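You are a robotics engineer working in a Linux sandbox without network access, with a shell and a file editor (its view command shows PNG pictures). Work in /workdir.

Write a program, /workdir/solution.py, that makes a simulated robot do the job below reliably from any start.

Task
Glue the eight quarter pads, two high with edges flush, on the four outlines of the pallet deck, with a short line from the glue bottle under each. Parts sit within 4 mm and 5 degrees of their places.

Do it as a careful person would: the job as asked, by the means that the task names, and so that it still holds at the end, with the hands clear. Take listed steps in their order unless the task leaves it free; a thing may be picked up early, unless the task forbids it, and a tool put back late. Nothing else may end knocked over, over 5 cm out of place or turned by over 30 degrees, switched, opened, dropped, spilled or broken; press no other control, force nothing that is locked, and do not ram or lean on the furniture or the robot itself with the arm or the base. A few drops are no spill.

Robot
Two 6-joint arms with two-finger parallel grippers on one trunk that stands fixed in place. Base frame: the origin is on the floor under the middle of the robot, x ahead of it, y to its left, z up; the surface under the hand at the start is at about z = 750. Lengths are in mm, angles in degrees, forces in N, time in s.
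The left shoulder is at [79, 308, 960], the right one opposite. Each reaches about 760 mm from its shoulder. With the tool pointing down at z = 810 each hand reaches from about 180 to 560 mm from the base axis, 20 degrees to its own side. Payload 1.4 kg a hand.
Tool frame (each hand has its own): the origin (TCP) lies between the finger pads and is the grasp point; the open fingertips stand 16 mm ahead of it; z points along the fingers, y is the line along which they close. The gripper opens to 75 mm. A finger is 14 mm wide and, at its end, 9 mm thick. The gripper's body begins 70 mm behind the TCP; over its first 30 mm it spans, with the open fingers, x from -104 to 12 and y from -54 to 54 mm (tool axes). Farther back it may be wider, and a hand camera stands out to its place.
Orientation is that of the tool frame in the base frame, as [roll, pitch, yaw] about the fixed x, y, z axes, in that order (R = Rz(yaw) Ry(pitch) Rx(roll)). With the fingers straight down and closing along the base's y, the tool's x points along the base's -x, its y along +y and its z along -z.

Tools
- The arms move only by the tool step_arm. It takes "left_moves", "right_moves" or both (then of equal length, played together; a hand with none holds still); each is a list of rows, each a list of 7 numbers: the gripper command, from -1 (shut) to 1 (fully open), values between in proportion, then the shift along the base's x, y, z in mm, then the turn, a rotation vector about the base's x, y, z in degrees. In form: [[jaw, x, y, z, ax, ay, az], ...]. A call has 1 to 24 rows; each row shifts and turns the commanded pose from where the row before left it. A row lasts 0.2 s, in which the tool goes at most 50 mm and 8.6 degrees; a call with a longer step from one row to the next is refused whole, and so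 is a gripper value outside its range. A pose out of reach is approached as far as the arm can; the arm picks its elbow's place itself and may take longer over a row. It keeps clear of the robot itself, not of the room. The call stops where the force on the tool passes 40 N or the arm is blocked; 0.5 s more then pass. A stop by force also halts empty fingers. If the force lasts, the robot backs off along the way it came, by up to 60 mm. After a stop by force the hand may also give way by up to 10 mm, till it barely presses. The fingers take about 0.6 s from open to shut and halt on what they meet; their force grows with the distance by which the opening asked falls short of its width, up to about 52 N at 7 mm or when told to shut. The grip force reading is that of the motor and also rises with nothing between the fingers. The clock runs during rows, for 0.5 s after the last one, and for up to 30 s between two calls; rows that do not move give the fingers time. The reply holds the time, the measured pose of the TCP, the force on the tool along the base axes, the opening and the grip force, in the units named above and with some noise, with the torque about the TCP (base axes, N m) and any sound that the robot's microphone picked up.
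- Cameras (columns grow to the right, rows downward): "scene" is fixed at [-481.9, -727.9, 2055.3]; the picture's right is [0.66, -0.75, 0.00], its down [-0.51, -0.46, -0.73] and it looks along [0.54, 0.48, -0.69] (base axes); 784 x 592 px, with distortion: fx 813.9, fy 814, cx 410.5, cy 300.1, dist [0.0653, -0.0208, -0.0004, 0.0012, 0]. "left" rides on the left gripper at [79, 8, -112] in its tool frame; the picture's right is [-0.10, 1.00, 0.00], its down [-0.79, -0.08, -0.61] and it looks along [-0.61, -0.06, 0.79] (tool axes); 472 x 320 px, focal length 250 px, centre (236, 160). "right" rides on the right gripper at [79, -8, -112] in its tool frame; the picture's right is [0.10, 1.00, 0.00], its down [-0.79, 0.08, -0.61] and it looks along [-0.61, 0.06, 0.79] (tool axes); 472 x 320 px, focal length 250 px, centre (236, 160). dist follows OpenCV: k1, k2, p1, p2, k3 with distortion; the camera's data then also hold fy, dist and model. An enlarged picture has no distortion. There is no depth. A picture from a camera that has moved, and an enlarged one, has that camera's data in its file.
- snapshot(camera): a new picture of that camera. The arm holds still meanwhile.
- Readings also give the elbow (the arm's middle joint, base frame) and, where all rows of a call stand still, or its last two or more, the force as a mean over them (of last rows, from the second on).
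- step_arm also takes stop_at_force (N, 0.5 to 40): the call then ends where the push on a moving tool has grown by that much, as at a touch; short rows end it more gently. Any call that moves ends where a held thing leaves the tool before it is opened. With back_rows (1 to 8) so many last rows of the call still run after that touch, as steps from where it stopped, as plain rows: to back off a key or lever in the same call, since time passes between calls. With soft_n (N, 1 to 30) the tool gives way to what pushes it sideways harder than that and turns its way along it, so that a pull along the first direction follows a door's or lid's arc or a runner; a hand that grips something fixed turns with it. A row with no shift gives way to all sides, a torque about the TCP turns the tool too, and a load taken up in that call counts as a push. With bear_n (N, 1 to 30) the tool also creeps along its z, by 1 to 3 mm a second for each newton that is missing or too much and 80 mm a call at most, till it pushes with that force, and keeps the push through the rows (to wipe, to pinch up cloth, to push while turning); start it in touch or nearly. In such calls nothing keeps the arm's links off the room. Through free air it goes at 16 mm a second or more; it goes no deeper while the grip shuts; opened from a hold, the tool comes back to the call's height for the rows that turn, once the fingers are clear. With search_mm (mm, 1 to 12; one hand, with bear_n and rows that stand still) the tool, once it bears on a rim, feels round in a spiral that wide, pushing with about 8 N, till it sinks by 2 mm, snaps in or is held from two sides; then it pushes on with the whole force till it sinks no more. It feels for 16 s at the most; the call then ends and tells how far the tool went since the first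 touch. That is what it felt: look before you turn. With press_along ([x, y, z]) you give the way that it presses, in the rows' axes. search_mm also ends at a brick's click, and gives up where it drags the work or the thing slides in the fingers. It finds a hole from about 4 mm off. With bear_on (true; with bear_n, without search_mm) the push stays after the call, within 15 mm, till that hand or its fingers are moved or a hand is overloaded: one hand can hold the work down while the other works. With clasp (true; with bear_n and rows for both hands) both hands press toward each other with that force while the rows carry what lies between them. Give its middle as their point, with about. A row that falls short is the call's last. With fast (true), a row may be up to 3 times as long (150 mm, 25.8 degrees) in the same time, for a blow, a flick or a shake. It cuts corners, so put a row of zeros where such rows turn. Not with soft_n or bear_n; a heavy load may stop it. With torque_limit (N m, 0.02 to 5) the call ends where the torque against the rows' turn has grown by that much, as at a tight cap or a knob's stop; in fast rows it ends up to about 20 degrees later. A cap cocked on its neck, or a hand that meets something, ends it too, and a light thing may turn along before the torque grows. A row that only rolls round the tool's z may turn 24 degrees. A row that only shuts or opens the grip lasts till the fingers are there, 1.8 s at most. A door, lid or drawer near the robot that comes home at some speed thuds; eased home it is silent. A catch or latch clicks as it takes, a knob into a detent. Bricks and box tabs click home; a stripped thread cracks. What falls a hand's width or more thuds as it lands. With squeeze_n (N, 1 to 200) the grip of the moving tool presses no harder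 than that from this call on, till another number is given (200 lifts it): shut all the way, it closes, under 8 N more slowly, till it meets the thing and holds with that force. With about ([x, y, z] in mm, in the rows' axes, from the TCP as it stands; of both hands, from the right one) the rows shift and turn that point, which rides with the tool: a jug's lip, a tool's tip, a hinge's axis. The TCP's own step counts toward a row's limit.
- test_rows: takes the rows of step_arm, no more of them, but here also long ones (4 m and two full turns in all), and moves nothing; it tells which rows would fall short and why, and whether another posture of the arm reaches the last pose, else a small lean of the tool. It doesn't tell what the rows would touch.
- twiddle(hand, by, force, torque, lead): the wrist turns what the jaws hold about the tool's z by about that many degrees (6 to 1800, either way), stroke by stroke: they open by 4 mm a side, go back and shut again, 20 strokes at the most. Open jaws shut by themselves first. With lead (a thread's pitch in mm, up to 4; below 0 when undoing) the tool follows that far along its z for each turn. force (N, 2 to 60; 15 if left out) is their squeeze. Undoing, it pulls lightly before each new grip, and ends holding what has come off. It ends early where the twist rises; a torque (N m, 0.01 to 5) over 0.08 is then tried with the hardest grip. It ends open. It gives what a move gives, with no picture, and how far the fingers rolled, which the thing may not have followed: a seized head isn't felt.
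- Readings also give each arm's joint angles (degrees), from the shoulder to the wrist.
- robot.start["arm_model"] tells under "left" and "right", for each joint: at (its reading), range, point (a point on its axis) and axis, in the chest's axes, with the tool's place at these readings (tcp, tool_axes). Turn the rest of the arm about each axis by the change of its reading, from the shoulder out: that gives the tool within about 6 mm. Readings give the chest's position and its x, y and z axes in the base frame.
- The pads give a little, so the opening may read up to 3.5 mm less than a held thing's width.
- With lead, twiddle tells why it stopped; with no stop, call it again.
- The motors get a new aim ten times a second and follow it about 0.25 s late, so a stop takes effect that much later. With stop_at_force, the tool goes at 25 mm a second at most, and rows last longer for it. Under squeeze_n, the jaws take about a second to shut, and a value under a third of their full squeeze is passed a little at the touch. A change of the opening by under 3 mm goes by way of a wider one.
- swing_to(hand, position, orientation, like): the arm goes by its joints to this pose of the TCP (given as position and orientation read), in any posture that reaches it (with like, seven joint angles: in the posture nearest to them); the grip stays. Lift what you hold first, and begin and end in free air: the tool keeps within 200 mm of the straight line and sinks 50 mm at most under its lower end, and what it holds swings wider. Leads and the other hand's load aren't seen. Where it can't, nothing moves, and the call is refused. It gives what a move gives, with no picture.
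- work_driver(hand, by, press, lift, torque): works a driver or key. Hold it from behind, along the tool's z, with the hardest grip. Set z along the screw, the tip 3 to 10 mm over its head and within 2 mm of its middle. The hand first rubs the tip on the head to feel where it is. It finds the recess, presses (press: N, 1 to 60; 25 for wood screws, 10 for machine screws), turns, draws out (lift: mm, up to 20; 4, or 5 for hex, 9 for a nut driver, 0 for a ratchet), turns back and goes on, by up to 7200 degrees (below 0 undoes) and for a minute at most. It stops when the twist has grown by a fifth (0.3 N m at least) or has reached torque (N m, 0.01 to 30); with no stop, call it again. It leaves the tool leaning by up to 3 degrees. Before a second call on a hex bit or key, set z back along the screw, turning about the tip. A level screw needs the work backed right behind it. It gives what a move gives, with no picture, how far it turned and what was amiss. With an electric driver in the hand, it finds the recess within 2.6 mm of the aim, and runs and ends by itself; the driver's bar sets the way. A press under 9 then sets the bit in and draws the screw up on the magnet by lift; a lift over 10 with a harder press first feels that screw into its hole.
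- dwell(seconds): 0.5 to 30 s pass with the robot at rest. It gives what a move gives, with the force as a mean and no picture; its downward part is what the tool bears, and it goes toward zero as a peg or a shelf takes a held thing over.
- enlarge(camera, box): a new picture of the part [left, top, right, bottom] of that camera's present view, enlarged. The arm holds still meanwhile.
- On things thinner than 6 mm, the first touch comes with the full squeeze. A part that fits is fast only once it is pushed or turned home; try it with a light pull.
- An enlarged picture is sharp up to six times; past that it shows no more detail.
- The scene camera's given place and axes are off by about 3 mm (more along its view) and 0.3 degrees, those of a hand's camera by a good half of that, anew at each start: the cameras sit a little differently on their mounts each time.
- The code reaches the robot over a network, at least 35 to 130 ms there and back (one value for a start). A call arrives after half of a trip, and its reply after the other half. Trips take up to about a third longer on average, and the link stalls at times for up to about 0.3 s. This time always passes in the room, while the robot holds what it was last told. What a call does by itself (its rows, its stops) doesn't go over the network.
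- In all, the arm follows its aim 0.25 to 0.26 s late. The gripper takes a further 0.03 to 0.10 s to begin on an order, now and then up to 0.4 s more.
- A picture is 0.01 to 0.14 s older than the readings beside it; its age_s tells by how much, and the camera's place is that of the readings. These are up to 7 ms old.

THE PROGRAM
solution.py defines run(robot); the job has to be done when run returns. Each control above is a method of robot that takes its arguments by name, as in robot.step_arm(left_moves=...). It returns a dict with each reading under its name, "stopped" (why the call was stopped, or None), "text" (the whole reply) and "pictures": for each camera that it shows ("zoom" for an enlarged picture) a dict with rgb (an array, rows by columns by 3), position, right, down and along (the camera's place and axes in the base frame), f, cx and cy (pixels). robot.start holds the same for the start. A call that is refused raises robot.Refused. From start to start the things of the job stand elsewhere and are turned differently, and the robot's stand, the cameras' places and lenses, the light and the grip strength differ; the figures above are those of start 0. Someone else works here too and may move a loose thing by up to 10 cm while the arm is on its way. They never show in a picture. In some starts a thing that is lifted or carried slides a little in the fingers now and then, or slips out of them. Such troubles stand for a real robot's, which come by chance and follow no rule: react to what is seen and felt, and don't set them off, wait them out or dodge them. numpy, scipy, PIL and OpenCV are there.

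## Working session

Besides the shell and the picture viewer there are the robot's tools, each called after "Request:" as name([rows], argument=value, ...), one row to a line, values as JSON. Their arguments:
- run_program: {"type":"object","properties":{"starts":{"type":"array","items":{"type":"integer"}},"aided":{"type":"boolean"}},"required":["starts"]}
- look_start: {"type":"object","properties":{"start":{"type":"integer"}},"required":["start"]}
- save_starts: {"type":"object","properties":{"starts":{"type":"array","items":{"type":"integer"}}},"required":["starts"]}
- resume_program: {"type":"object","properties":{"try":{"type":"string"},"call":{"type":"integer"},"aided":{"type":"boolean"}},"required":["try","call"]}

Start 0 reads:
time_s: 0.0
left_position: [291.4, 415.0, 973.1]
left_orientation: [179.5, -0.5, -179.9]
left_force: [1.1, -0.3, -0.5]
left_moment: [0.0, 0.03, 0.0]
left_gripper_width: 75.2
left_grip_force: 0.0
left_joint angles: [-22.3, 6.0, 0.0, 100.0, 74.3, 90.7, -22.3]
left_elbow: [103.3, 318.5, 1221.2]
right_position: [320.8, -226.0, 975.5]
right_orientation: [179.6, -0.7, -180.0]
right_force: [0.5, 0.7, -0.1]
right_moment: [-0.01, -0.04, -0.02]
right_gripper_width: 74.9
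right_grip_force: 0.1
right_joint angles: [13.4, 9.6, 0.0, 95.4, 75.6, 89.5, 13.4]
right_elbow: [121.9, -284.2, 1220.2]
chest position: [-0.0, -0.1, 960.0]
chest axes: [[1.0, 0.0, 0.0], [0.0, 1.0, 0.0], [0.0, 0.0, 1.0]]
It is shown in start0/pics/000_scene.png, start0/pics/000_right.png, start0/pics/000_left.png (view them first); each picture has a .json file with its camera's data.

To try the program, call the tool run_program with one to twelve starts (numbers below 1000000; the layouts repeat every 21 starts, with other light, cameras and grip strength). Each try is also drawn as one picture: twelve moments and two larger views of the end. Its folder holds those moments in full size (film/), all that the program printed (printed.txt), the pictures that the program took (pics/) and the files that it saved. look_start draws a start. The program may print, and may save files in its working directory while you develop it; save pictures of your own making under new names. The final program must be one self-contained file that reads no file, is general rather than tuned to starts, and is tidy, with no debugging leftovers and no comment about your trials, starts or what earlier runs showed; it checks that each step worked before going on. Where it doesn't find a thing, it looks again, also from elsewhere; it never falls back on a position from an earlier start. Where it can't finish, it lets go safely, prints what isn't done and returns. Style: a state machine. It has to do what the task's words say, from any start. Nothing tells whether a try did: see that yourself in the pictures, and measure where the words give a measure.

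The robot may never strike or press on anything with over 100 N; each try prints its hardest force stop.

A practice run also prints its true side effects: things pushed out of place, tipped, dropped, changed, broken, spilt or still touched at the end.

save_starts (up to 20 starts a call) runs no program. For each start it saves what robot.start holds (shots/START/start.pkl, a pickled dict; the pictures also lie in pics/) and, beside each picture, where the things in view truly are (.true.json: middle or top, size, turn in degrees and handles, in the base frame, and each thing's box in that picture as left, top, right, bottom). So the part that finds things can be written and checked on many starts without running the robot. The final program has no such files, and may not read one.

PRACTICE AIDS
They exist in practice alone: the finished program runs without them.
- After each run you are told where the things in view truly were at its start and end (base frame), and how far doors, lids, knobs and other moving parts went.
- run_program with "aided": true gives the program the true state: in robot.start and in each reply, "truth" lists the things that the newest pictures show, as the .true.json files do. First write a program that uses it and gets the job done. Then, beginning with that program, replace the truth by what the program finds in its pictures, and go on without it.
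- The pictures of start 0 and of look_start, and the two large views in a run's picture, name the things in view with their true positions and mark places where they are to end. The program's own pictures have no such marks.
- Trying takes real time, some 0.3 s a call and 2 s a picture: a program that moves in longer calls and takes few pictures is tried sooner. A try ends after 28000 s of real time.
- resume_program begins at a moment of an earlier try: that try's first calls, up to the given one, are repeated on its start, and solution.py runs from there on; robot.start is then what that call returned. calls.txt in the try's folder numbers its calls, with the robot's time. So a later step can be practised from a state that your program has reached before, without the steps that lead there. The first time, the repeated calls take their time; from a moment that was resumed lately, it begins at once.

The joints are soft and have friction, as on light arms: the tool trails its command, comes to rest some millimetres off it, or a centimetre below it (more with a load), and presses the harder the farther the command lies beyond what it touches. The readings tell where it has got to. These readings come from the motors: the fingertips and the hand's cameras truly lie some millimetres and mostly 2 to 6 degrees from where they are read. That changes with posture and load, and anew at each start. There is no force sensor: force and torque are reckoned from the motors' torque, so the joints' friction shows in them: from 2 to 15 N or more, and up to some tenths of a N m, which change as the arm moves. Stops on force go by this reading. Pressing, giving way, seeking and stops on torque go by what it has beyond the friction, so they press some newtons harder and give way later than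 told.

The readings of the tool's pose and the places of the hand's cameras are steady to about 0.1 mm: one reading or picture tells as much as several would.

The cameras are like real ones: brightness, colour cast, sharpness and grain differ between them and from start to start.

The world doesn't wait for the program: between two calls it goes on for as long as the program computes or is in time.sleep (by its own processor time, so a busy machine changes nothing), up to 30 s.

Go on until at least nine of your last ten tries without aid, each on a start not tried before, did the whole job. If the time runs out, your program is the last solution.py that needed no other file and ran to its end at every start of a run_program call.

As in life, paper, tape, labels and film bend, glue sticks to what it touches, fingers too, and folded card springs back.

```bash
cd /workdir; ls -laR . | head -50; for f in start0/pics/*.json; do echo $f; cat $f; echo; done; nproc; free -g; python3 -V
```

```text
.:
total 16
drwxr-xr-x  4 agent agent 4096 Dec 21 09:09 .
drwxr-xr-x 22 root  root  4096 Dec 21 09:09 ..
drwxr-xr-x  2 agent agent 4096 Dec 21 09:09 pics
drwxr-xr-x  3 agent agent 4096 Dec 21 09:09 start0

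./pics:
total 8
drwxr-xr-x 2 agent agent 4096 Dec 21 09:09 .
drwxr-xr-x 4 agent agent 4096 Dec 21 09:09 ..

./start0:
total 12
drwxr-xr-x 3 agent agent 4096 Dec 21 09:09 .
drwxr-xr-x 4 agent agent 4096 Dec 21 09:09 ..
drwxr-xr-x 2 agent agent 4096 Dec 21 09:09 pics

./start0/pics:
total 1072
drwxr-xr-x 2 agent agent   4096 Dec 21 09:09 .
drwxr-xr-x 3 agent agent   4096 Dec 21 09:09 ..
-rw-r--r-- 1 agent agent    197 Jan  1  1970 000_left.json
-rw-r--r-- 1 agent agent 198279 Jan  1  1970 000_left.png
-rw-r--r-- 1 agent agent    196 Jan  1  1970 000_right.json
-rw-r--r-- 1 agent agent 230476 Jan  1  1970 000_right.png
-rw-r--r-- 1 agent agent    277 Jan  1  1970 000_scene.json
-rw-r--r-- 1 agent agent 640024 Jan  1  1970 000_scene.png
start0/pics/000_left.json
{"position": [213.8, 421.7, 1085.3], "right": [0.0965, 0.9953, 0.0079], "down": [0.7922, -0.0815, 0.6048], "along": [0.6026, -0.0521, -0.7963], "f": 249.8, "cx": 236.0, "cy": 160.0, "age_s": 0.027}
start0/pics/000_right.json
{"position": [243.5, -233.8, 1088.9], "right": [-0.0979, 0.9952, 0.0067], "down": [0.7934, 0.074, 0.6042], "along": [0.6008, 0.0644, -0.7968], "f": 249.8, "cx": 236.0, "cy": 160.0, "age_s": 0.052}
start0/pics/000_scene.json
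{"position": [-481.9, -727.9, 2055.3], "right": [0.6642, -0.7476, 0.0], "down": [-0.5146, -0.4572, -0.7253], "along": [0.5423, 0.4817, -0.6884], "f": 813.9, "cx": 410.5, "cy": 300.1, "fy": 814.0, "dist": [0.0653, -0.0208, -0.0004, 0.0012, 0], "model": "radial", "age_s": 0.048}
2
               total        used        free      shared  buff/cache   available
Mem:               3           0           3           0           0           3
Swap:              0           0           0
Python 3.13.15
```

View /workdir/start0/pics/000_scene.png

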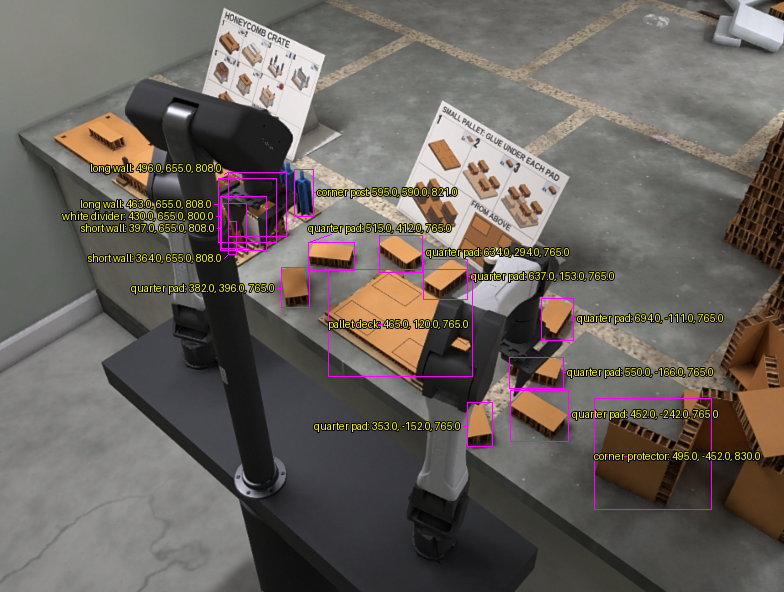

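View /workdir/start0/pics/000_right.png

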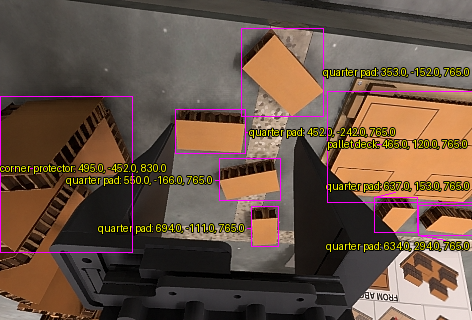

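View /workdir/start0/pics/000_left.png

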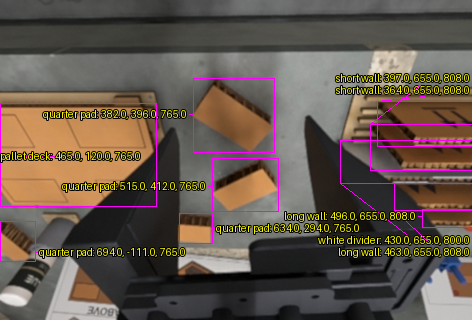

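Request:
save_starts(starts=[0,1,2,3,4,5,6,7,8,9,10,11,12,13,14,15,16,17,18,19])

```text
shots/0: start.pkl, pics/000_scene.true.json, pics/000_right.true.json, pics/000_left.true.json
shots/1: start.pkl, pics/000_scene.true.json, pics/000_right.true.json, pics/000_left.true.json
shots/2: start.pkl, pics/000_scene.true.json, pics/000_right.true.json, pics/000_left.true.json
shots/3: start.pkl, pics/000_scene.true.json, pics/000_right.true.json, pics/000_left.true.json
shots/4: start.pkl, pics/000_scene.true.json, pics/000_right.true.json, pics/000_left.true.json
shots/5: start.pkl, pics/000_scene.true.json, pics/000_right.true.json, pics/000_left.true.json
shots/6: start.pkl, pics/000_scene.true.json, pics/000_right.true.json, pics/000_left.true.json
shots/7: start.pkl, pics/000_scene.true.json, pics/000_right.true.json, pics/000_left.true.json
shots/8: start.pkl, pics/000_scene.true.json, pics/000_right.true.json, pics/000_left.true.json
shots/9: start.pkl, pics/000_scene.true.json, pics/000_right.true.json, pics/000_left.true.json
shots/10: start.pkl, pics/000_scene.true.json, pics/000_right.true.json, pics/000_left.true.json
shots/11: start.pkl, pics/000_scene.true.json, pics/000_right.true.json, pics/000_left.true.json
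shots/12: start.pkl, pics/000_scene.true.json, pics/000_right.true.json, pics/000_left.true.json
shots/13: start.pkl, pics/000_scene.true.json, pics/000_right.true.json, pics/000_left.true.json
shots/14: start.pkl, pics/000_scene.true.json, pics/000_right.true.json, pics/000_left.true.json
shots/15: start.pkl, pics/000_scene.true.json, pics/000_right.true.json, pics/000_left.true.json
shots/16: start.pkl, pics/000_scene.true.json, pics/000_right.true.json, pics/000_left.true.json
shots/17: start.pkl, pics/000_scene.true.json, pics/000_right.true.json, pics/000_left.true.json
shots/18: start.pkl, pics/000_scene.true.json, pics/000_right.true.json, pics/000_left.true.json
shots/19: start.pkl, pics/000_scene.true.json, pics/000_right.true.json, pics/000_left.true.json
```

```bash
cd /workdir; ls shots/0 shots/0/pics; cat shots/0/pics/000_scene.true.json; echo; cat shots/0/pics/000_left.true.json; echo; python3 -c "
import pickle
s=pickle.load(open('shots/0/start.pkl','rb'))
for k,v in s.items():
    if k=='pictures':
        for c,p in v.items(): print(c,{a:(b.shape if a=='rgb' else b) for a,b in p.items()})
    else: print(k,repr(v))
"; pip list 2>/dev/null
```

```text
shots/0:
pics
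start.pkl

shots/0/pics:
000_left.json
000_left.png
000_left.true.json
000_right.json
000_right.png
000_right.true.json
000_scene.json
000_scene.png
000_scene.true.json
{"time_s": 0.0, "things": [{"name": "quarter pad", "centre": [353.0, -152.0, 765.0], "size": [100.0, 53.0, 30.0], "yaw": 53.0, "tilt": 0, "foot_top_z": [750.0, 780.0], "box": [467, 402, 492, 446]}, {"name": "quarter pad", "centre": [382.0, 396.0, 765.0], "size": [100.0, 53.0, 30.0], "yaw": -126.0, "tilt": 0, "foot_top_z": [750.0, 780.0], "box": [281, 267, 309, 307]}, {"name": "quarter pad", "centre": [452.0, -242.0, 765.0], "size": [100.0, 53.0, 30.0], "yaw": 92.0, "tilt": 0, "foot_top_z": [750.0, 780.0], "box": [510, 390, 568, 441]}, {"name": "quarter pad", "centre": [637.0, 153.0, 765.0], "size": [100.0, 53.0, 30.0], "yaw": 180.0, "tilt": 0, "foot_top_z": [750.0, 780.0], "box": [423, 259, 467, 299]}, {"name": "quarter pad", "centre": [550.0, -166.0, 765.0], "size": [100.0, 53.0, 30.0], "yaw": -70.0, "tilt": 0, "foot_top_z": [750.0, 780.0], "box": [509, 357, 563, 388]}, {"name": "quarter pad", "centre": [515.0, 412.0, 765.0], "size": [100.0, 53.0, 30.0], "yaw": 123.0, "tilt": 0, "foot_top_z": [750.0, 780.0], "box": [308, 242, 354, 270]}, {"name": "quarter pad", "centre": [694.0, -111.0, 765.0], "size": [100.0, 53.0, 30.0], "yaw": 11.0, "tilt": 0, "foot_top_z": [750.0, 780.0], "box": [541, 298, 573, 340]}, {"name": "quarter pad", "centre": [634.0, 294.0, 765.0], "size": [100.0, 53.0, 30.0], "yaw": 85.0, "tilt": 0, "foot_top_z": [750.0, 780.0], "box": [379, 235, 422, 272]}, {"name": "short wall", "centre": [364.0, 655.0, 808.0], "size": [123.0, 10.0, 100.0], "yaw": -90.0, "tilt": 0, "foot_top_z": [758.0, 857.0], "box": [228, 221, 236, 254]}, {"name": "short wall", "centre": [397.0, 655.0, 808.0], "size": [123.0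, 10.0, 100.0], "yaw": -90.0, "tilt": 0, "foot_top_z": [758.0, 857.0], "box": [221, 203, 246, 248]}, {"name": "white divider", "centre": [430.0, 655.0, 800.0], "size": [196.0, 10.0, 85.0], "yaw": -90.0, "tilt": 0, "foot_top_z": [758.0, 843.0], "box": [220, 196, 266, 250]}, {"name": "corner protector", "centre": [495.0, -452.0, 830.0], "size": [135.0, 135.0, 160.0], "yaw": 10.0, "tilt": 0, "foot_top_z": [750.0, 910.0], "box": [594, 398, 711, 509]}, {"name": "long wall", "centre": [463.0, 655.0, 808.0], "size": [189.0, 10.0, 100.0], "yaw": -90.0, "tilt": 0, "foot_top_z": [758.0, 857.0], "box": [218, 178, 276, 242]}, {"name": "long wall", "centre": [496.0, 655.0, 808.0], "size": [189.0, 10.0, 100.0], "yaw": -90.0, "tilt": 0, "foot_top_z": [758.0, 857.0], "box": [228, 172, 286, 236]}, {"name": "corner post", "centre": [595.0, 590.0, 821.0], "size": [31.0, 31.0, 127.0], "yaw": 180.0, "tilt": 0, "foot_top_z": [758.0, 885.0], "box": [294, 169, 313, 216]}, {"name": "pallet deck", "centre": [465.0, 120.0, 765.0], "size": [300.0, 200.0, 15.0], "yaw": -90.0, "tilt": 0, "foot_top_z": [758.0, 773.0], "box": [328, 269, 472, 376]}]}
{"time_s": 0.0, "things": [{"name": "quarter pad", "centre": [353.0, -152.0, 765.0], "size": [100.0, 53.0, 30.0], "yaw": 53.0, "tilt": 0, "foot_top_z": [750.0, 780.0]}, {"name": "quarter pad", "centre": [382.0, 396.0, 765.0], "size": [100.0, 53.0, 30.0], "yaw": -126.0, "tilt": 0, "foot_top_z": [750.0, 780.0], "box": [193, 78, 274, 152]}, {"name": "quarter pad", "centre": [452.0, -242.0, 765.0], "size": [100.0, 53.0, 30.0], "yaw": 92.0, "tilt": 0, "foot_top_z": [750.0, 780.0]}, {"name": "quarter pad", "centre": [637.0, 153.0, 765.0], "size": [100.0, 53.0, 30.0], "yaw": 180.0, "tilt": 0, "foot_top_z": [750.0, 780.0]}, {"name": "quarter pad", "centre": [550.0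, -166.0, 765.0], "size": [100.0, 53.0, 30.0], "yaw": -70.0, "tilt": 0, "foot_top_z": [750.0, 780.0]}, {"name": "quarter pad", "centre": [515.0, 412.0, 765.0], "size": [100.0, 53.0, 30.0], "yaw": 123.0, "tilt": 0, "foot_top_z": [750.0, 780.0], "box": [212, 158, 278, 211]}, {"name": "quarter pad", "centre": [694.0, -111.0, 765.0], "size": [100.0, 53.0, 30.0], "yaw": 11.0, "tilt": 0, "foot_top_z": [750.0, 780.0], "box": [0, 221, 35, 261]}, {"name": "quarter pad", "centre": [634.0, 294.0, 765.0], "size": [100.0, 53.0, 30.0], "yaw": 85.0, "tilt": 0, "foot_top_z": [750.0, 780.0], "box": [179, 213, 212, 243]}, {"name": "short wall", "centre": [364.0, 655.0, 808.0], "size": [123.0, 10.0, 100.0], "yaw": -90.0, "tilt": 0, "foot_top_z": [758.0, 857.0], "box": [377, 101, 472, 146]}, {"name": "short wall", "centre": [397.0, 655.0, 808.0], "size": [123.0, 10.0, 100.0], "yaw": -90.0, "tilt": 0, "foot_top_z": [758.0, 857.0], "box": [370, 124, 472, 170]}, {"name": "white divider", "centre": [430.0, 655.0, 800.0], "size": [196.0, 10.0, 85.0], "yaw": -90.0, "tilt": 0, "foot_top_z": [758.0, 843.0], "box": [340, 140, 472, 183]}, {"name": "corner protector", "centre": [495.0, -452.0, 830.0], "size": [135.0, 135.0, 160.0], "yaw": 10.0, "tilt": 0, "foot_top_z": [750.0, 910.0]}, {"name": "long wall", "centre": [463.0, 655.0, 808.0], "size": [189.0, 10.0, 100.0], "yaw": -90.0, "tilt": 0, "foot_top_z": [758.0, 857.0], "box": [394, 183, 472, 210]}, {"name": "long wall", "centre": [496.0, 655.0, 808.0], "size": [189.0, 10.0, 100.0], "yaw": -90.0, "tilt": 0, "foot_top_z": [758.0, 857.0], "box": [422, 209, 472, 227]}, {"name": "corner post", "centre": [595.0, 590.0, 821.0], "size": [31.0, 31.0, 127.0], "yaw": 180.0, "tilt": 0, "foot_top_z": [758.0, 885.0]}, {"name": "pallet deck", "centre": [465.0, 120.0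, 765.0], "size": [300.0, 200.0, 15.0], "yaw": -90.0, "tilt": 0, "foot_top_z": [758.0, 773.0], "box": [0, 103, 156, 206]}]}
stopped None
text 'time_s: 0.0\nleft_position: [291.4, 415.0, 973.1]\nleft_orientation: [179.5, -0.5, -179.9]\nleft_force: [1.1, -0.3, -0.5]\nleft_moment: [0.0, 0.03, 0.0]\nleft_gripper_width: 75.2\nleft_grip_force: 0.0\nleft_joint angles: [-22.3, 6.0, 0.0, 100.0, 74.3, 90.7, -22.3]\nleft_elbow: [103.3, 318.5, 1221.2]\nright_position: [320.8, -226.0, 975.5]\nright_orientation: [179.6, -0.7, -180.0]\nright_force: [0.5, 0.7, -0.1]\nright_moment: [-0.01, -0.04, -0.02]\nright_gripper_width: 74.9\nright_grip_force: 0.1\nright_joint angles: [13.4, 9.6, 0.0, 95.4, 75.6, 89.5, 13.4]\nright_elbow: [121.9, -284.2, 1220.2]\nchest position: [-0.0, -0.1, 960.0]\nchest axes: [[1.0, 0.0, 0.0], [0.0, 1.0, 0.0], [0.0, 0.0, 1.0]]'
time_s 0.0
left_position [291.4, 415.0, 973.1]
left_orientation [179.5, -0.5, -179.9]
left_force [1.1, -0.3, -0.5]
left_moment [0.0, 0.03, 0.0]
left_gripper_width 75.2
left_grip_force 0.0
left_joint angles [-22.3, 6.0, 0.0, 100.0, 74.3, 90.7, -22.3]
left_elbow [103.3, 318.5, 1221.2]
right_position [320.8, -226.0, 975.5]
right_orientation [179.6, -0.7, -180.0]
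right_force [0.5, 0.7, -0.1]
right_moment [-0.01, -0.04, -0.02]
right_gripper_width 74.9
right_grip_force 0.1
right_joint angles [13.4, 9.6, 0.0, 95.4, 75.6, 89.5, 13.4]
right_elbow [121.9, -284.2, 1220.2]
chest position [-0.0, -0.1, 960.0]
chest axes [[1.0, 0.0, 0.0], [0.0, 1.0, 0.0], [0.0, 0.0, 1.0]]
scene {'position': array([-481.9, -727.9, 2055.3]), 'right': array([ 0.6642, -0.7476,  0.    ]), 'down': array([-0.5146, -0.4572, -0.7253]), 'along': array([ 0.5423,  0.4817, -0.6884]), 'f': 813.9, 'cx': 410.5, 'cy': 300.1, 'fy': 814.0, 'dist': array([ 0.0653, -0.0208, -0.0004,  0.0012,  0.    ]), 'model': 'radial', 'age_s': 0.048, 'rgb': (592, 784, 3)}
right {'position': array([ 243.5, -233.8, 1088.9]), 'right': array([-0.0979,  0.9952,  0.0067]), 'down': array([0.7934, 0.074 , 0.6042]), 'along': array([ 0.6008,  0.0644, -0.7968]), 'f': 249.8, 'cx': 236.0, 'cy': 160.0, 'age_s': 0.052, 'rgb': (320, 472, 3)}
left {'position': array([ 213.8,  421.7, 1085.3]), 'right': array([0.0965, 0.9953, 0.0079]), 'down': array([ 0.7922, -0.0815,  0.6048]), 'along': array([ 0.6026, -0.0521, -0.7963]), 'f': 249.8, 'cx': 236.0, 'cy': 160.0, 'age_s': 0.027, 'rgb': (320, 472, 3)}
arm_model {'left': {'at': [-22.33, 6.01, 0.0, 99.96, 74.35, 90.67, -22.27], 'range': [[-148.0, 173.0], [-88.0, 118.0], [0.0, 0.0], [2.0, 175.0], [-88.0, 88.0], [2.0, 178.0], [-118.0, 118.0]], 'point': [[60.0, 300.0, -40.9], [78.5, 307.6, 0.0], [78.5, 307.6, 0.0], [104.1, 318.1, 262.5], [337.2, 413.9, 252.8], [373.4, 428.7, 178.6], [336.5, 414.0, 143.5]], 'axis': [[0.0, 0.0, -1.0], [-0.38, 0.925, 0.0], [0.0, 0.0, 0.0], [-0.38, 0.925, 0.0], [-0.38, 0.925, 0.0], [0.925, 0.38, -0.0055], [0.0095, -0.0087, 0.9999]], 'slides': [False, False, False, False, False, False, False], 'tcp': [291.3, 415.1, 13.0], 'tool_axes': [[-1.0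, -0.0011, 0.0095], [-0.001, 1.0, 0.0087], [-0.0095, 0.0087, -0.9999]]}, 'right': {'at': [13.39, 9.55, 0.0, 95.36, 75.65, 89.5, 13.37], 'range': [[-148.0, 173.0], [-88.0, 118.0], [0.0, 0.0], [2.0, 175.0], [-88.0, 88.0], [2.0, 178.0], [-118.0, 118.0]], 'point': [[60.0, -300.0, -40.9], [79.5, -295.3, 0.0], [79.5, -295.3, 0.0], [122.1, -285.2, 260.3], [367.4, -226.8, 255.3], [405.1, -217.8, 180.9], [366.3, -226.8, 146.0]], 'axis': [[0.0, 0.0, 1.0], [-0.2316, 0.9728, 0.0], [0.0, 0.0, 0.0], [-0.2316, 0.9728, 0.0], [-0.2316, 0.9728, 0.0], [-0.9728, -0.2315, 0.0097], [-0.0114, 0.0062, -0.9999]], 'slides': [False, False, False, False, False, False, False], 'tcp': [320.8, -226.0, 15.5], 'tool_axes': [[-0.9999, -0.0004, 0.0114], [-0.0003, 1.0, 0.0062], [-0.0114, 0.0062, -0.9999]]}}
```

Request:
look_start(start=1)

```text
time_s: 0.0
left_position: [287.3, 420.9, 973.6]
left_orientation: [179.4, -0.6, -179.7]
left_force: [-0.8, 0.2, 1.0]
left_moment: [-0.03, -0.01, 0.03]
left_gripper_width: 74.9
left_grip_force: 0.0
left_joint angles: [-23.6, 5.7, 0.0, 100.2, 74.4, 90.7, -23.3]
left_elbow: [100.5, 318.6, 1224.1]
right_position: [292.5, -162.1, 975.6]
right_orientation: [179.4, 0.3, -179.9]
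right_force: [-0.1, -0.5, 0.5]
right_moment: [-0.01, 0.01, -0.02]
right_gripper_width: 75.1
right_grip_force: 0.1
right_joint angles: [26.3, 7.5, 0.0, 97.6, 74.4, 89.6, 26.2]
right_elbow: [106.5, -275.5, 1222.0]
chest position: [-0.0, 0.1, 960.0]
chest axes: [[1.0, 0.0, 0.0], [0.0, 1.0, 0.0], [0.0, 0.0, 1.0]]
pictures: runs/002_start1/pics/000_scene.png, runs/002_start1/pics/000_right.png, runs/002_start1/pics/000_left.png
```

View /workdir/runs/002_start1/pics/000_scene.png

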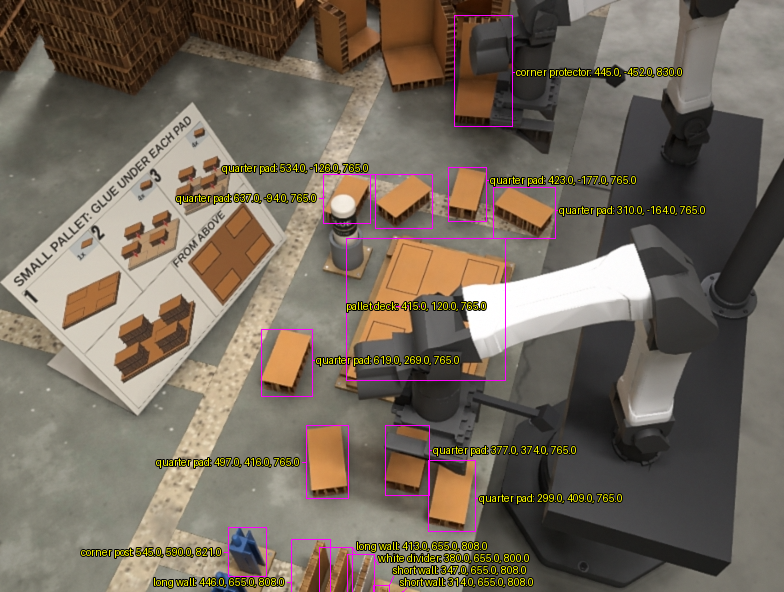

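```bash
cd /workdir; mkdir -p tmp; cat > tmp/mont.py <<'E'
import cv2,numpy as np,sys
def mont(ims,cols):
    h=max(i.shape[0] for i in ims);w=max(i.shape[1] for i in ims)
    rows=(len(ims)+cols-1)//cols
    M=np.zeros((rows*h,cols*w,3),np.uint8)
    for k,i in enumerate(ims):
        M[k//cols*h:k//cols*h+i.shape[0],k%cols*w:k%cols*w+i.shape[1]]=i
    return M
if __name__=='__main__':
    out=sys.argv[1];cols=int(sys.argv[2]);sc=float(sys.argv[3])
    ims=[]
    for f in sys.argv[4:]:
        i=cv2.imread(f);i=cv2.resize(i,None,fx=sc,fy=sc,interpolation=cv2.INTER_AREA if sc<1 else cv2.INTER_CUBIC)
        cv2.putText(i,f[-28:],(3,12),0,0.4,(0,255,255),1)
        ims.append(i)
    cv2.imwrite(out,mont(ims,cols))
E
python3 tmp/mont.py tmp/m.png 2 1 shots/{0,2,3,4}/pics/000_scene.png
python3 - <<'E'
import json,glob
for s in range(20):
    d={}
    for c in ['scene','left','right']:
        for t in json.load(open(f'shots/{s}/pics/000_{c}.true.json'))['things']:
            d[(t['name'],tuple(t['centre']))]=t
    print(s)
    print('  pads',[(t['centre'][0],t['centre'][1],t['yaw']) for t in d.values() if t['name']=='quarter pad'], {tuple(t['size']) for t in d.values() if t['name']=='quarter pad'})
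    for t in d.values():
        if t['name'] not in('quarter pad','short wall','long wall','white divider','corner post'): print('  ',{k:v for k,v in t.items() if k!='box'})
E
```

```text
0
  pads [(353.0, -152.0, 53.0), (382.0, 396.0, -126.0), (452.0, -242.0, 92.0), (637.0, 153.0, 180.0), (550.0, -166.0, -70.0), (515.0, 412.0, 123.0), (694.0, -111.0, 11.0), (634.0, 294.0, 85.0)] {(100.0, 53.0, 30.0)}
   {'name': 'corner protector', 'centre': [495.0, -452.0, 830.0], 'size': [135.0, 135.0, 160.0], 'yaw': 10.0, 'tilt': 0, 'foot_top_z': [750.0, 910.0]}
   {'name': 'pallet deck', 'centre': [465.0, 120.0, 765.0], 'size': [300.0, 200.0, 15.0], 'yaw': -90.0, 'tilt': 0, 'foot_top_z': [758.0, 773.0]}
1
  pads [(310.0, -164.0, -19.0), (299.0, 409.0, -85.0), (423.0, -177.0, -88.0), (377.0, 374.0, -86.0), (534.0, -126.0, -118.0), (619.0, 269.0, -87.0), (637.0, -94.0, 86.0), (497.0, 416.0, 115.0)] {(100.0, 53.0, 30.0)}
   {'name': 'corner protector', 'centre': [445.0, -452.0, 830.0], 'size': [135.0, 135.0, 160.0], 'yaw': 10.0, 'tilt': 0, 'foot_top_z': [750.0, 910.0]}
   {'name': 'pallet deck', 'centre': [415.0, 120.0, 765.0], 'size': [300.0, 200.0, 15.0], 'yaw': -90.0, 'tilt': 0, 'foot_top_z': [758.0, 773.0]}
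2
  pads [(310.0, -187.0, 136.0), (307.0, 505.0, 40.0), (423.0, -108.0, -85.0), (425.0, 451.0, -105.0), (502.0, -101.0, -88.0), (607.0, 195.0, -67.0), (614.0, -50.0, -172.0), (601.0, 424.0, 33.0)] {(100.0, 53.0, 30.0)}
   {'name': 'corner protector', 'centre': [445.0, -402.0, 830.0], 'size': [135.0, 135.0, 160.0], 'yaw': 10.0, 'tilt': 0, 'foot_top_z': [750.0, 910.0]}
   {'name': 'pallet deck', 'centre': [415.0, 170.0, 765.0], 'size': [300.0, 200.0, 15.0], 'yaw': -90.0, 'tilt': 0, 'foot_top_z': [758.0, 773.0]}
3
  pads [(351.0, -212.0, -87.0), (382.0, 452.0, 118.0), (442.0, -180.0, 107.0), (662.0, 191.0, 65.0), (541.0, -122.0, -88.0), (507.0, 480.0, 81.0), (704.0, -144.0, 78.0), (667.0, 486.0, 31.0)] {(100.0, 53.0, 30.0)}
   {'name': 'pallet deck', 'centre': [465.0, 120.0, 765.0], 'size': [300.0, 200.0, 15.0], 'yaw': -90.0, 'tilt': 0, 'foot_top_z': [758.0, 773.0]}
   {'name': 'corner protector', 'centre': [495.0, -452.0, 830.0], 'size': [135.0, 135.0, 160.0], 'yaw': 10.0, 'tilt': 0, 'foot_top_z': [750.0, 910.0]}
4
  pads [(646.0, 306.0, 137.0), (23.0, 619.0, -43.0), (547.0, 155.0, -82.0), (88.0, 496.0, -90.0), (434.0, 128.0, -52.0), (215.0, 758.0, 5.0), (640.0, 438.0, -29.0), (478.0, 603.0, 97.0)] {(100.0, 53.0, 30.0)}
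   {'name': 'pallet deck', 'centre': [315.0, 414.0, 765.0], 'size': [300.0, 200.0, 15.0], 'yaw': -45.0, 'tilt': 0, 'foot_top_z': [758.0, 773.0]}
   {'name': 'foam-tipped glue bottle', 'centre': [506.0, 477.0, 839.0], 'size': [42.0, 42.0, 142.0], 'yaw': -45.0, 'tilt': 0, 'foot_top_z': [768.0, 910.0]}
5
  pads [(326.0, -95.0, -95.0), (301.0, 478.0, -55.0), (405.0, -49.0, -92.0), (405.0, 458.0, -96.0), (500.0, -33.0, -114.0), (492.0, 491.0, -79.0), (687.0, 4.0, 171.0), (616.0, 464.0, -96.0)] {(100.0, 53.0, 30.0)}
   {'name': 'corner protector', 'centre': [445.0, -352.0, 830.0], 'size': [135.0, 135.0, 160.0], 'yaw': 10.0, 'tilt': 0, 'foot_top_z': [750.0, 910.0]}
   {'name': 'pallet deck', 'centre': [415.0, 220.0, 765.0], 'size': [300.0, 200.0, 15.0], 'yaw': -90.0, 'tilt': 0, 'foot_top_z': [758.0, 773.0]}
6
  pads [(283.0, -62.0, -94.0), (312.0, 444.0, -119.0), (438.0, -122.0, -61.0), (414.0, 444.0, -90.0), (649.0, -170.0, 66.0), (498.0, 528.0, -80.0), (686.0, -8.0, -103.0), (599.0, 462.0, -89.0)] {(100.0, 53.0, 30.0)}
   {'name': 'corner protector', 'centre': [445.0, -402.0, 830.0], 'size': [135.0, 135.0, 160.0], 'yaw': 10.0, 'tilt': 0, 'foot_top_z': [750.0, 910.0]}
   {'name': 'pallet deck', 'centre': [415.0, 170.0, 765.0], 'size': [300.0, 200.0, 15.0], 'yaw': -90.0, 'tilt': 0, 'foot_top_z': [758.0, 773.0]}
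7
  pads [(422.0, 112.0, 148.0), (48.0, 481.0, 149.0), (593.0, 127.0, -141.0), (104.0, 554.0, -39.0), (553.0, 241.0, -36.0), (260.0, 598.0, 7.0), (560.0, 526.0, -37.0), (385.0, 554.0, -138.0)] {(100.0, 53.0, 30.0)}
   {'name': 'pallet deck', 'centre': [315.0, 343.0, 765.0], 'size': [300.0, 200.0, 15.0], 'yaw': -45.0, 'tilt': 0, 'foot_top_z': [758.0, 773.0]}
   {'name': 'foam-tipped glue bottle', 'centre': [506.0, 406.0, 839.0], 'size': [42.0, 42.0, 142.0], 'yaw': -45.0, 'tilt': 0, 'foot_top_z': [768.0, 910.0]}
   {'name': 'leaflet', 'centre': [409.0, 780.0, 883.0], 'size': [420.0, 193.0, 265.0], 'yaw': -47.0, 'tilt': 0, 'foot_top_z': [750.0, 1015.0]}
8
  pads [(360.0, -286.0, 21.0), (357.0, 260.0, 56.0), (465.0, -266.0, -85.0), (493.0, 265.0, -118.0), (561.0, -244.0, -70.0), (620.0, 282.0, -137.0), (676.0, -210.0, 131.0), (651.0, 114.0, -14.0)] {(100.0, 53.0, 30.0)}
9
  pads [(374.0, 134.0, 170.0), (39.0, 506.0, -167.0), (493.0, 167.0, -32.0), (93.0, 613.0, -58.0), (528.0, 245.0, -45.0), (316.0, 593.0, -61.0), (564.0, 532.0, 23.0), (156.0, 717.0, -41.0)] {(100.0, 53.0, 30.0)}
   {'name': 'pallet deck', 'centre': [279.0, 378.0, 765.0], 'size': [300.0, 200.0, 15.0], 'yaw': -45.0, 'tilt': 0, 'foot_top_z': [758.0, 773.0]}
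10
  pads [(394.0, -283.0, -179.0), (382.0, 416.0, 89.0), (482.0, -171.0, -178.0), (475.0, 370.0, -101.0), (552.0, -271.0, 1.0), (656.0, 320.0, -102.0), (648.0, -140.0, 175.0), (673.0, 116.0, -145.0)] {(100.0, 53.0, 30.0)}
   {'name': 'corner protector', 'centre': [495.0, -502.0, 830.0], 'size': [135.0, 135.0, 160.0], 'yaw': 10.0, 'tilt': 0, 'foot_top_z': [750.0, 910.0]}
11
  pads [(319.0, -272.0, -99.0), (329.0, 371.0, 99.0), (422.0, -178.0, -89.0), (420.0, 310.0, -84.0), (524.0, -165.0, -93.0), (603.0, 236.0, -66.0), (687.0, -168.0, -95.0), (572.0, 372.0, -59.0)] {(100.0, 53.0, 30.0)}
12
  pads [(402.0, -309.0, 160.0), (433.0, 403.0, -75.0), (389.0, -188.0, 88.0), (548.0, 300.0, -40.0), (577.0, -231.0, -134.0), (668.0, 345.0, 107.0), (759.0, -145.0, -148.0), (666.0, 95.0, -73.0)] {(100.0, 53.0, 30.0)}
   {'name': 'corner protector', 'centre': [495.0, -502.0, 830.0], 'size': [135.0, 135.0, 160.0], 'yaw': 10.0, 'tilt': 0, 'foot_top_z': [750.0, 910.0]}
13
  pads [(389.0, -256.0, 164.0), (323.0, 408.0, 98.0), (364.0, -111.0, 63.0), (411.0, 394.0, -92.0), (604.0, -227.0, 29.0), (493.0, 389.0, -84.0), (609.0, -66.0, -87.0), (508.0, 489.0, 1.0)] {(100.0, 53.0, 30.0)}
   {'name': 'corner protector', 'centre': [445.0, -452.0, 830.0], 'size': [135.0, 135.0, 160.0], 'yaw': 10.0, 'tilt': 0, 'foot_top_z': [750.0, 910.0]}
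   {'name': 'pallet deck', 'centre': [415.0, 120.0, 765.0], 'size': [300.0, 200.0, 15.0], 'yaw': -90.0, 'tilt': 0, 'foot_top_z': [758.0, 773.0]}
14
  pads [(323.0, -153.0, -108.0), (331.0, 416.0, 67.0), (448.0, -265.0, 111.0), (352.0, 291.0, -39.0), (643.0, -300.0, 150.0), (457.0, 436.0, -138.0), (606.0, -184.0, 36.0), (637.0, 361.0, -53.0)] {(100.0, 53.0, 30.0)}
   {'name': 'pallet deck', 'centre': [415.0, 70.0, 765.0], 'size': [300.0, 200.0, 15.0], 'yaw': -90.0, 'tilt': 0, 'foot_top_z': [758.0, 773.0]}
   {'name': 'corner protector', 'centre': [445.0, -502.0, 830.0], 'size': [135.0, 135.0, 160.0], 'yaw': 10.0, 'tilt': 0, 'foot_top_z': [750.0, 910.0]}
   {'name': 'foam-tipped glue bottle', 'centre': [595.0, -20.0, 839.0], 'size': [42.0, 42.0, 142.0], 'yaw': -90.0, 'tilt': 0, 'foot_top_z': [768.0, 910.0]}
   {'name': 'corner protector', 'centre': [622.0, -566.0, 830.0], 'size': [135.0, 135.0, 160.0], 'yaw': 29.0, 'tilt': 0, 'foot_top_z': [750.0, 910.0]}
15
  pads [(315.0, -100.0, -73.0), (332.0, 525.0, -94.0), (404.0, -106.0, -83.0), (602.0, 599.0, -87.0), (489.0, -144.0, -95.0), (495.0, 486.0, -9.0), (650.0, -89.0, 124.0), (644.0, 388.0, -116.0)] {(100.0, 53.0, 30.0)}
   {'name': 'corner protector', 'centre': [445.0, -352.0, 830.0], 'size': [135.0, 135.0, 160.0], 'yaw': 10.0, 'tilt': 0, 'foot_top_z': [750.0, 910.0]}
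   {'name': 'pallet deck', 'centre': [415.0, 220.0, 765.0], 'size': [300.0, 200.0, 15.0], 'yaw': -90.0, 'tilt': 0, 'foot_top_z': [758.0, 773.0]}
   {'name': 'corner protector', 'centre': [622.0, -416.0, 830.0], 'size': [135.0, 135.0, 160.0], 'yaw': 29.0, 'tilt': 0, 'foot_top_z': [750.0, 910.0]}
16
  pads [(353.0, -215.0, -91.0), (366.0, 278.0, -2.0), (421.0, -339.0, 91.0), (461.0, 376.0, -88.0), (498.0, -217.0, 81.0), (587.0, 333.0, 114.0), (643.0, -226.0, -108.0), (629.0, 195.0, -84.0)] {(100.0, 53.0, 30.0)}
   {'name': 'pallet deck', 'centre': [465.0, 20.0, 765.0], 'size': [300.0, 200.0, 15.0], 'yaw': -90.0, 'tilt': 0, 'foot_top_z': [758.0, 773.0]}
17
  pads [(481.0, -167.0, 11.0), (351.0, 396.0, 174.0), (729.0, 87.0, 25.0), (362.0, 524.0, -128.0), (342.0, -93.0, 26.0), (587.0, 322.0, -74.0), (595.0, -189.0, 88.0), (530.0, 495.0, -170.0)] {(100.0, 53.0, 30.0)}
   {'name': 'corner protector', 'centre': [445.0, -402.0, 830.0], 'size': [135.0, 135.0, 160.0], 'yaw': 10.0, 'tilt': 0, 'foot_top_z': [750.0, 910.0]}
   {'name': 'pallet deck', 'centre': [415.0, 170.0, 765.0], 'size': [300.0, 200.0, 15.0], 'yaw': -90.0, 'tilt': 0, 'foot_top_z': [758.0, 773.0]}
18
  pads [(312.0, -137.0, -106.0), (321.0, 442.0, -88.0), (426.0, -181.0, -88.0), (410.0, 347.0, -80.0), (504.0, -161.0, -85.0), (654.0, 143.0, 121.0), (724.0, -8.0, -96.0), (524.0, 458.0, 9.0)] {(100.0, 53.0, 30.0)}
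   {'name': 'foam-tipped glue bottle', 'centre': [595.0, 30.0, 839.0], 'size': [42.0, 42.0, 142.0], 'yaw': -90.0, 'tilt': 0, 'foot_top_z': [768.0, 910.0]}
   {'name': 'pallet deck', 'centre': [415.0, 120.0, 765.0], 'size': [300.0, 200.0, 15.0], 'yaw': -90.0, 'tilt': 0, 'foot_top_z': [758.0, 773.0]}
19
  pads [(321.0, -128.0, 124.0), (327.0, 440.0, -78.0), (455.0, -162.0, 26.0), (417.0, 443.0, -91.0), (656.0, -252.0, -126.0), (555.0, 392.0, -76.0), (631.0, -102.0, -126.0), (603.0, 243.0, -97.0)] {(100.0, 53.0, 30.0)}
   {'name': 'corner protector', 'centre': [445.0, -452.0, 830.0], 'size': [135.0, 135.0, 160.0], 'yaw': 10.0, 'tilt': 0, 'foot_top_z': [750.0, 910.0]}
   {'name': 'pallet deck', 'centre': [415.0, 120.0, 765.0], 'size': [300.0, 200.0, 15.0], 'yaw': -90.0, 'tilt': 0, 'foot_top_z': [758.0, 773.0]}
```

View /workdir/tmp/m.png

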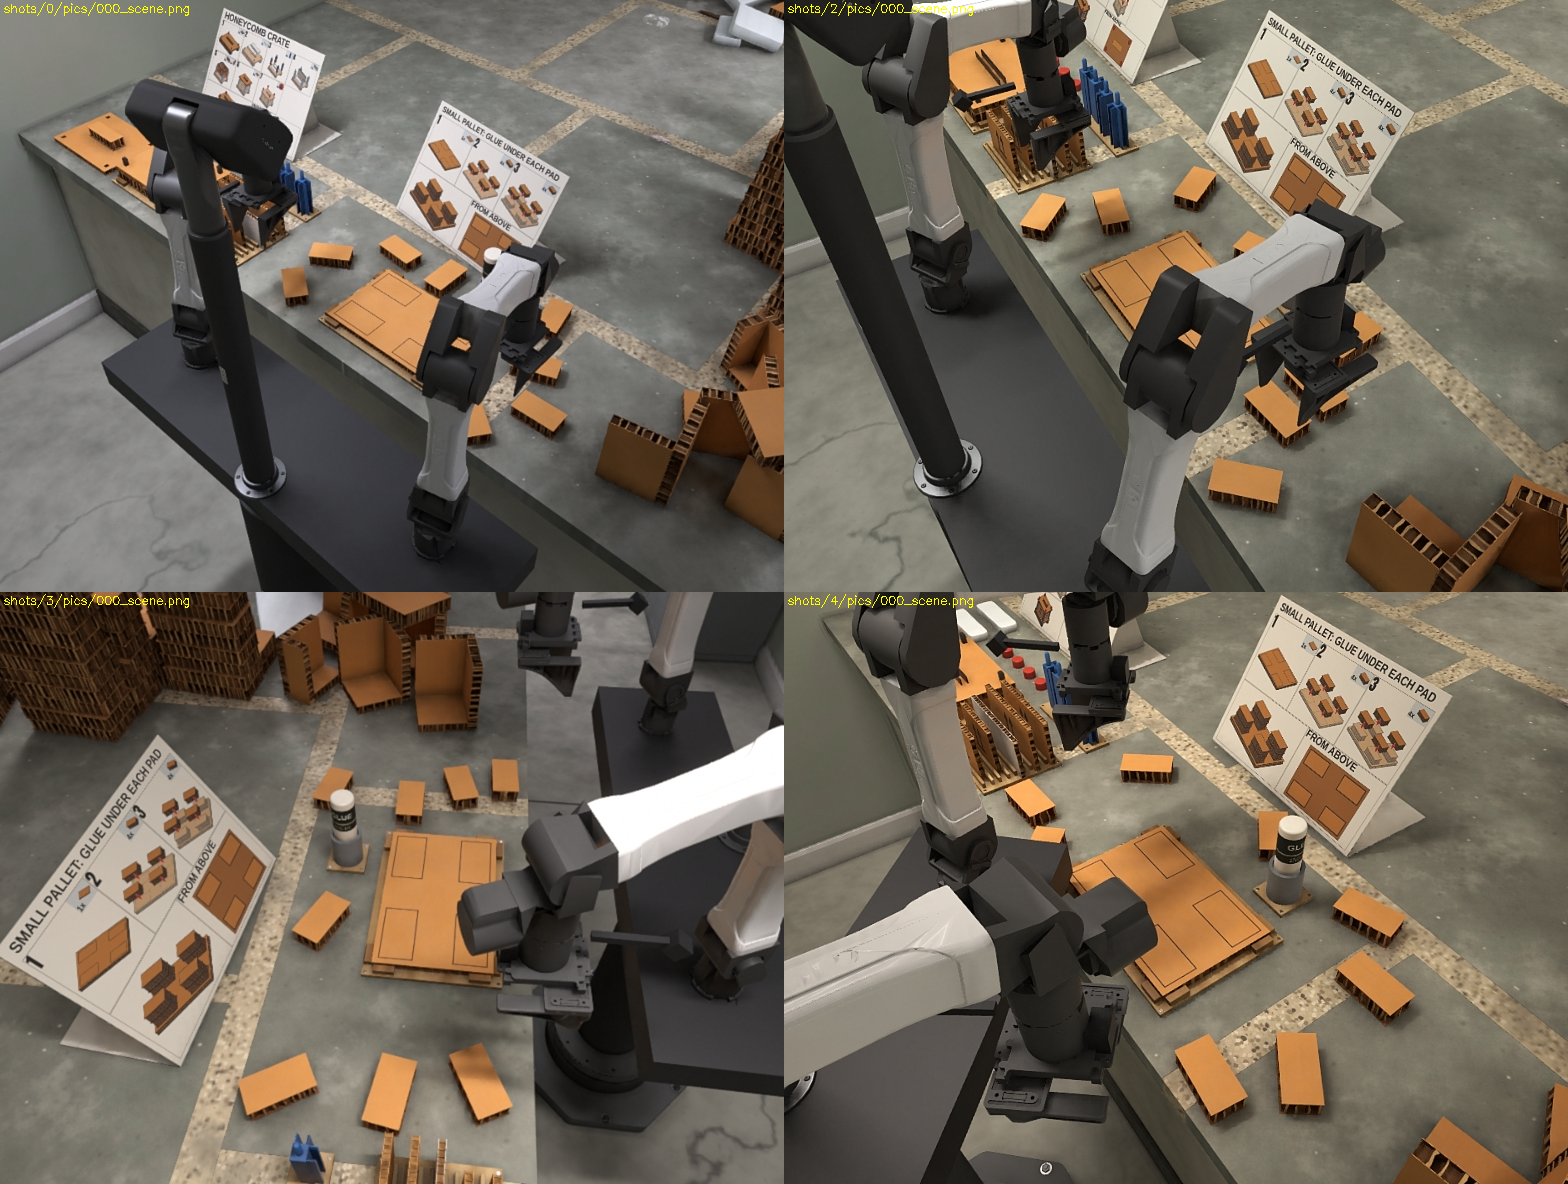

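```bash
cd /workdir; python3 tmp/mont.py tmp/m.png 4 0.6 shots/{5,6,7,8,9,10,11,12,13,14,15,16,17,18,19,1}/pics/000_scene.png
cat > solution.py <<'E'
import pickle
def run(robot):
    for box in [(0,100,300,420),(300,170,400,290),(320,220,530,410),(150,190,300,320)]:
        r=robot.enlarge(camera='scene',box=list(box))
        p=r['pictures']['zoom']
        print({a:(b.shape if a=='rgb' else b) for a,b in p.items()})
        print(r['text'])
    print(r.keys())
    print(r['truth'])
    print([m for m in dir(robot) if not m.startswith('_')])
E
```

```text
(no output)
```

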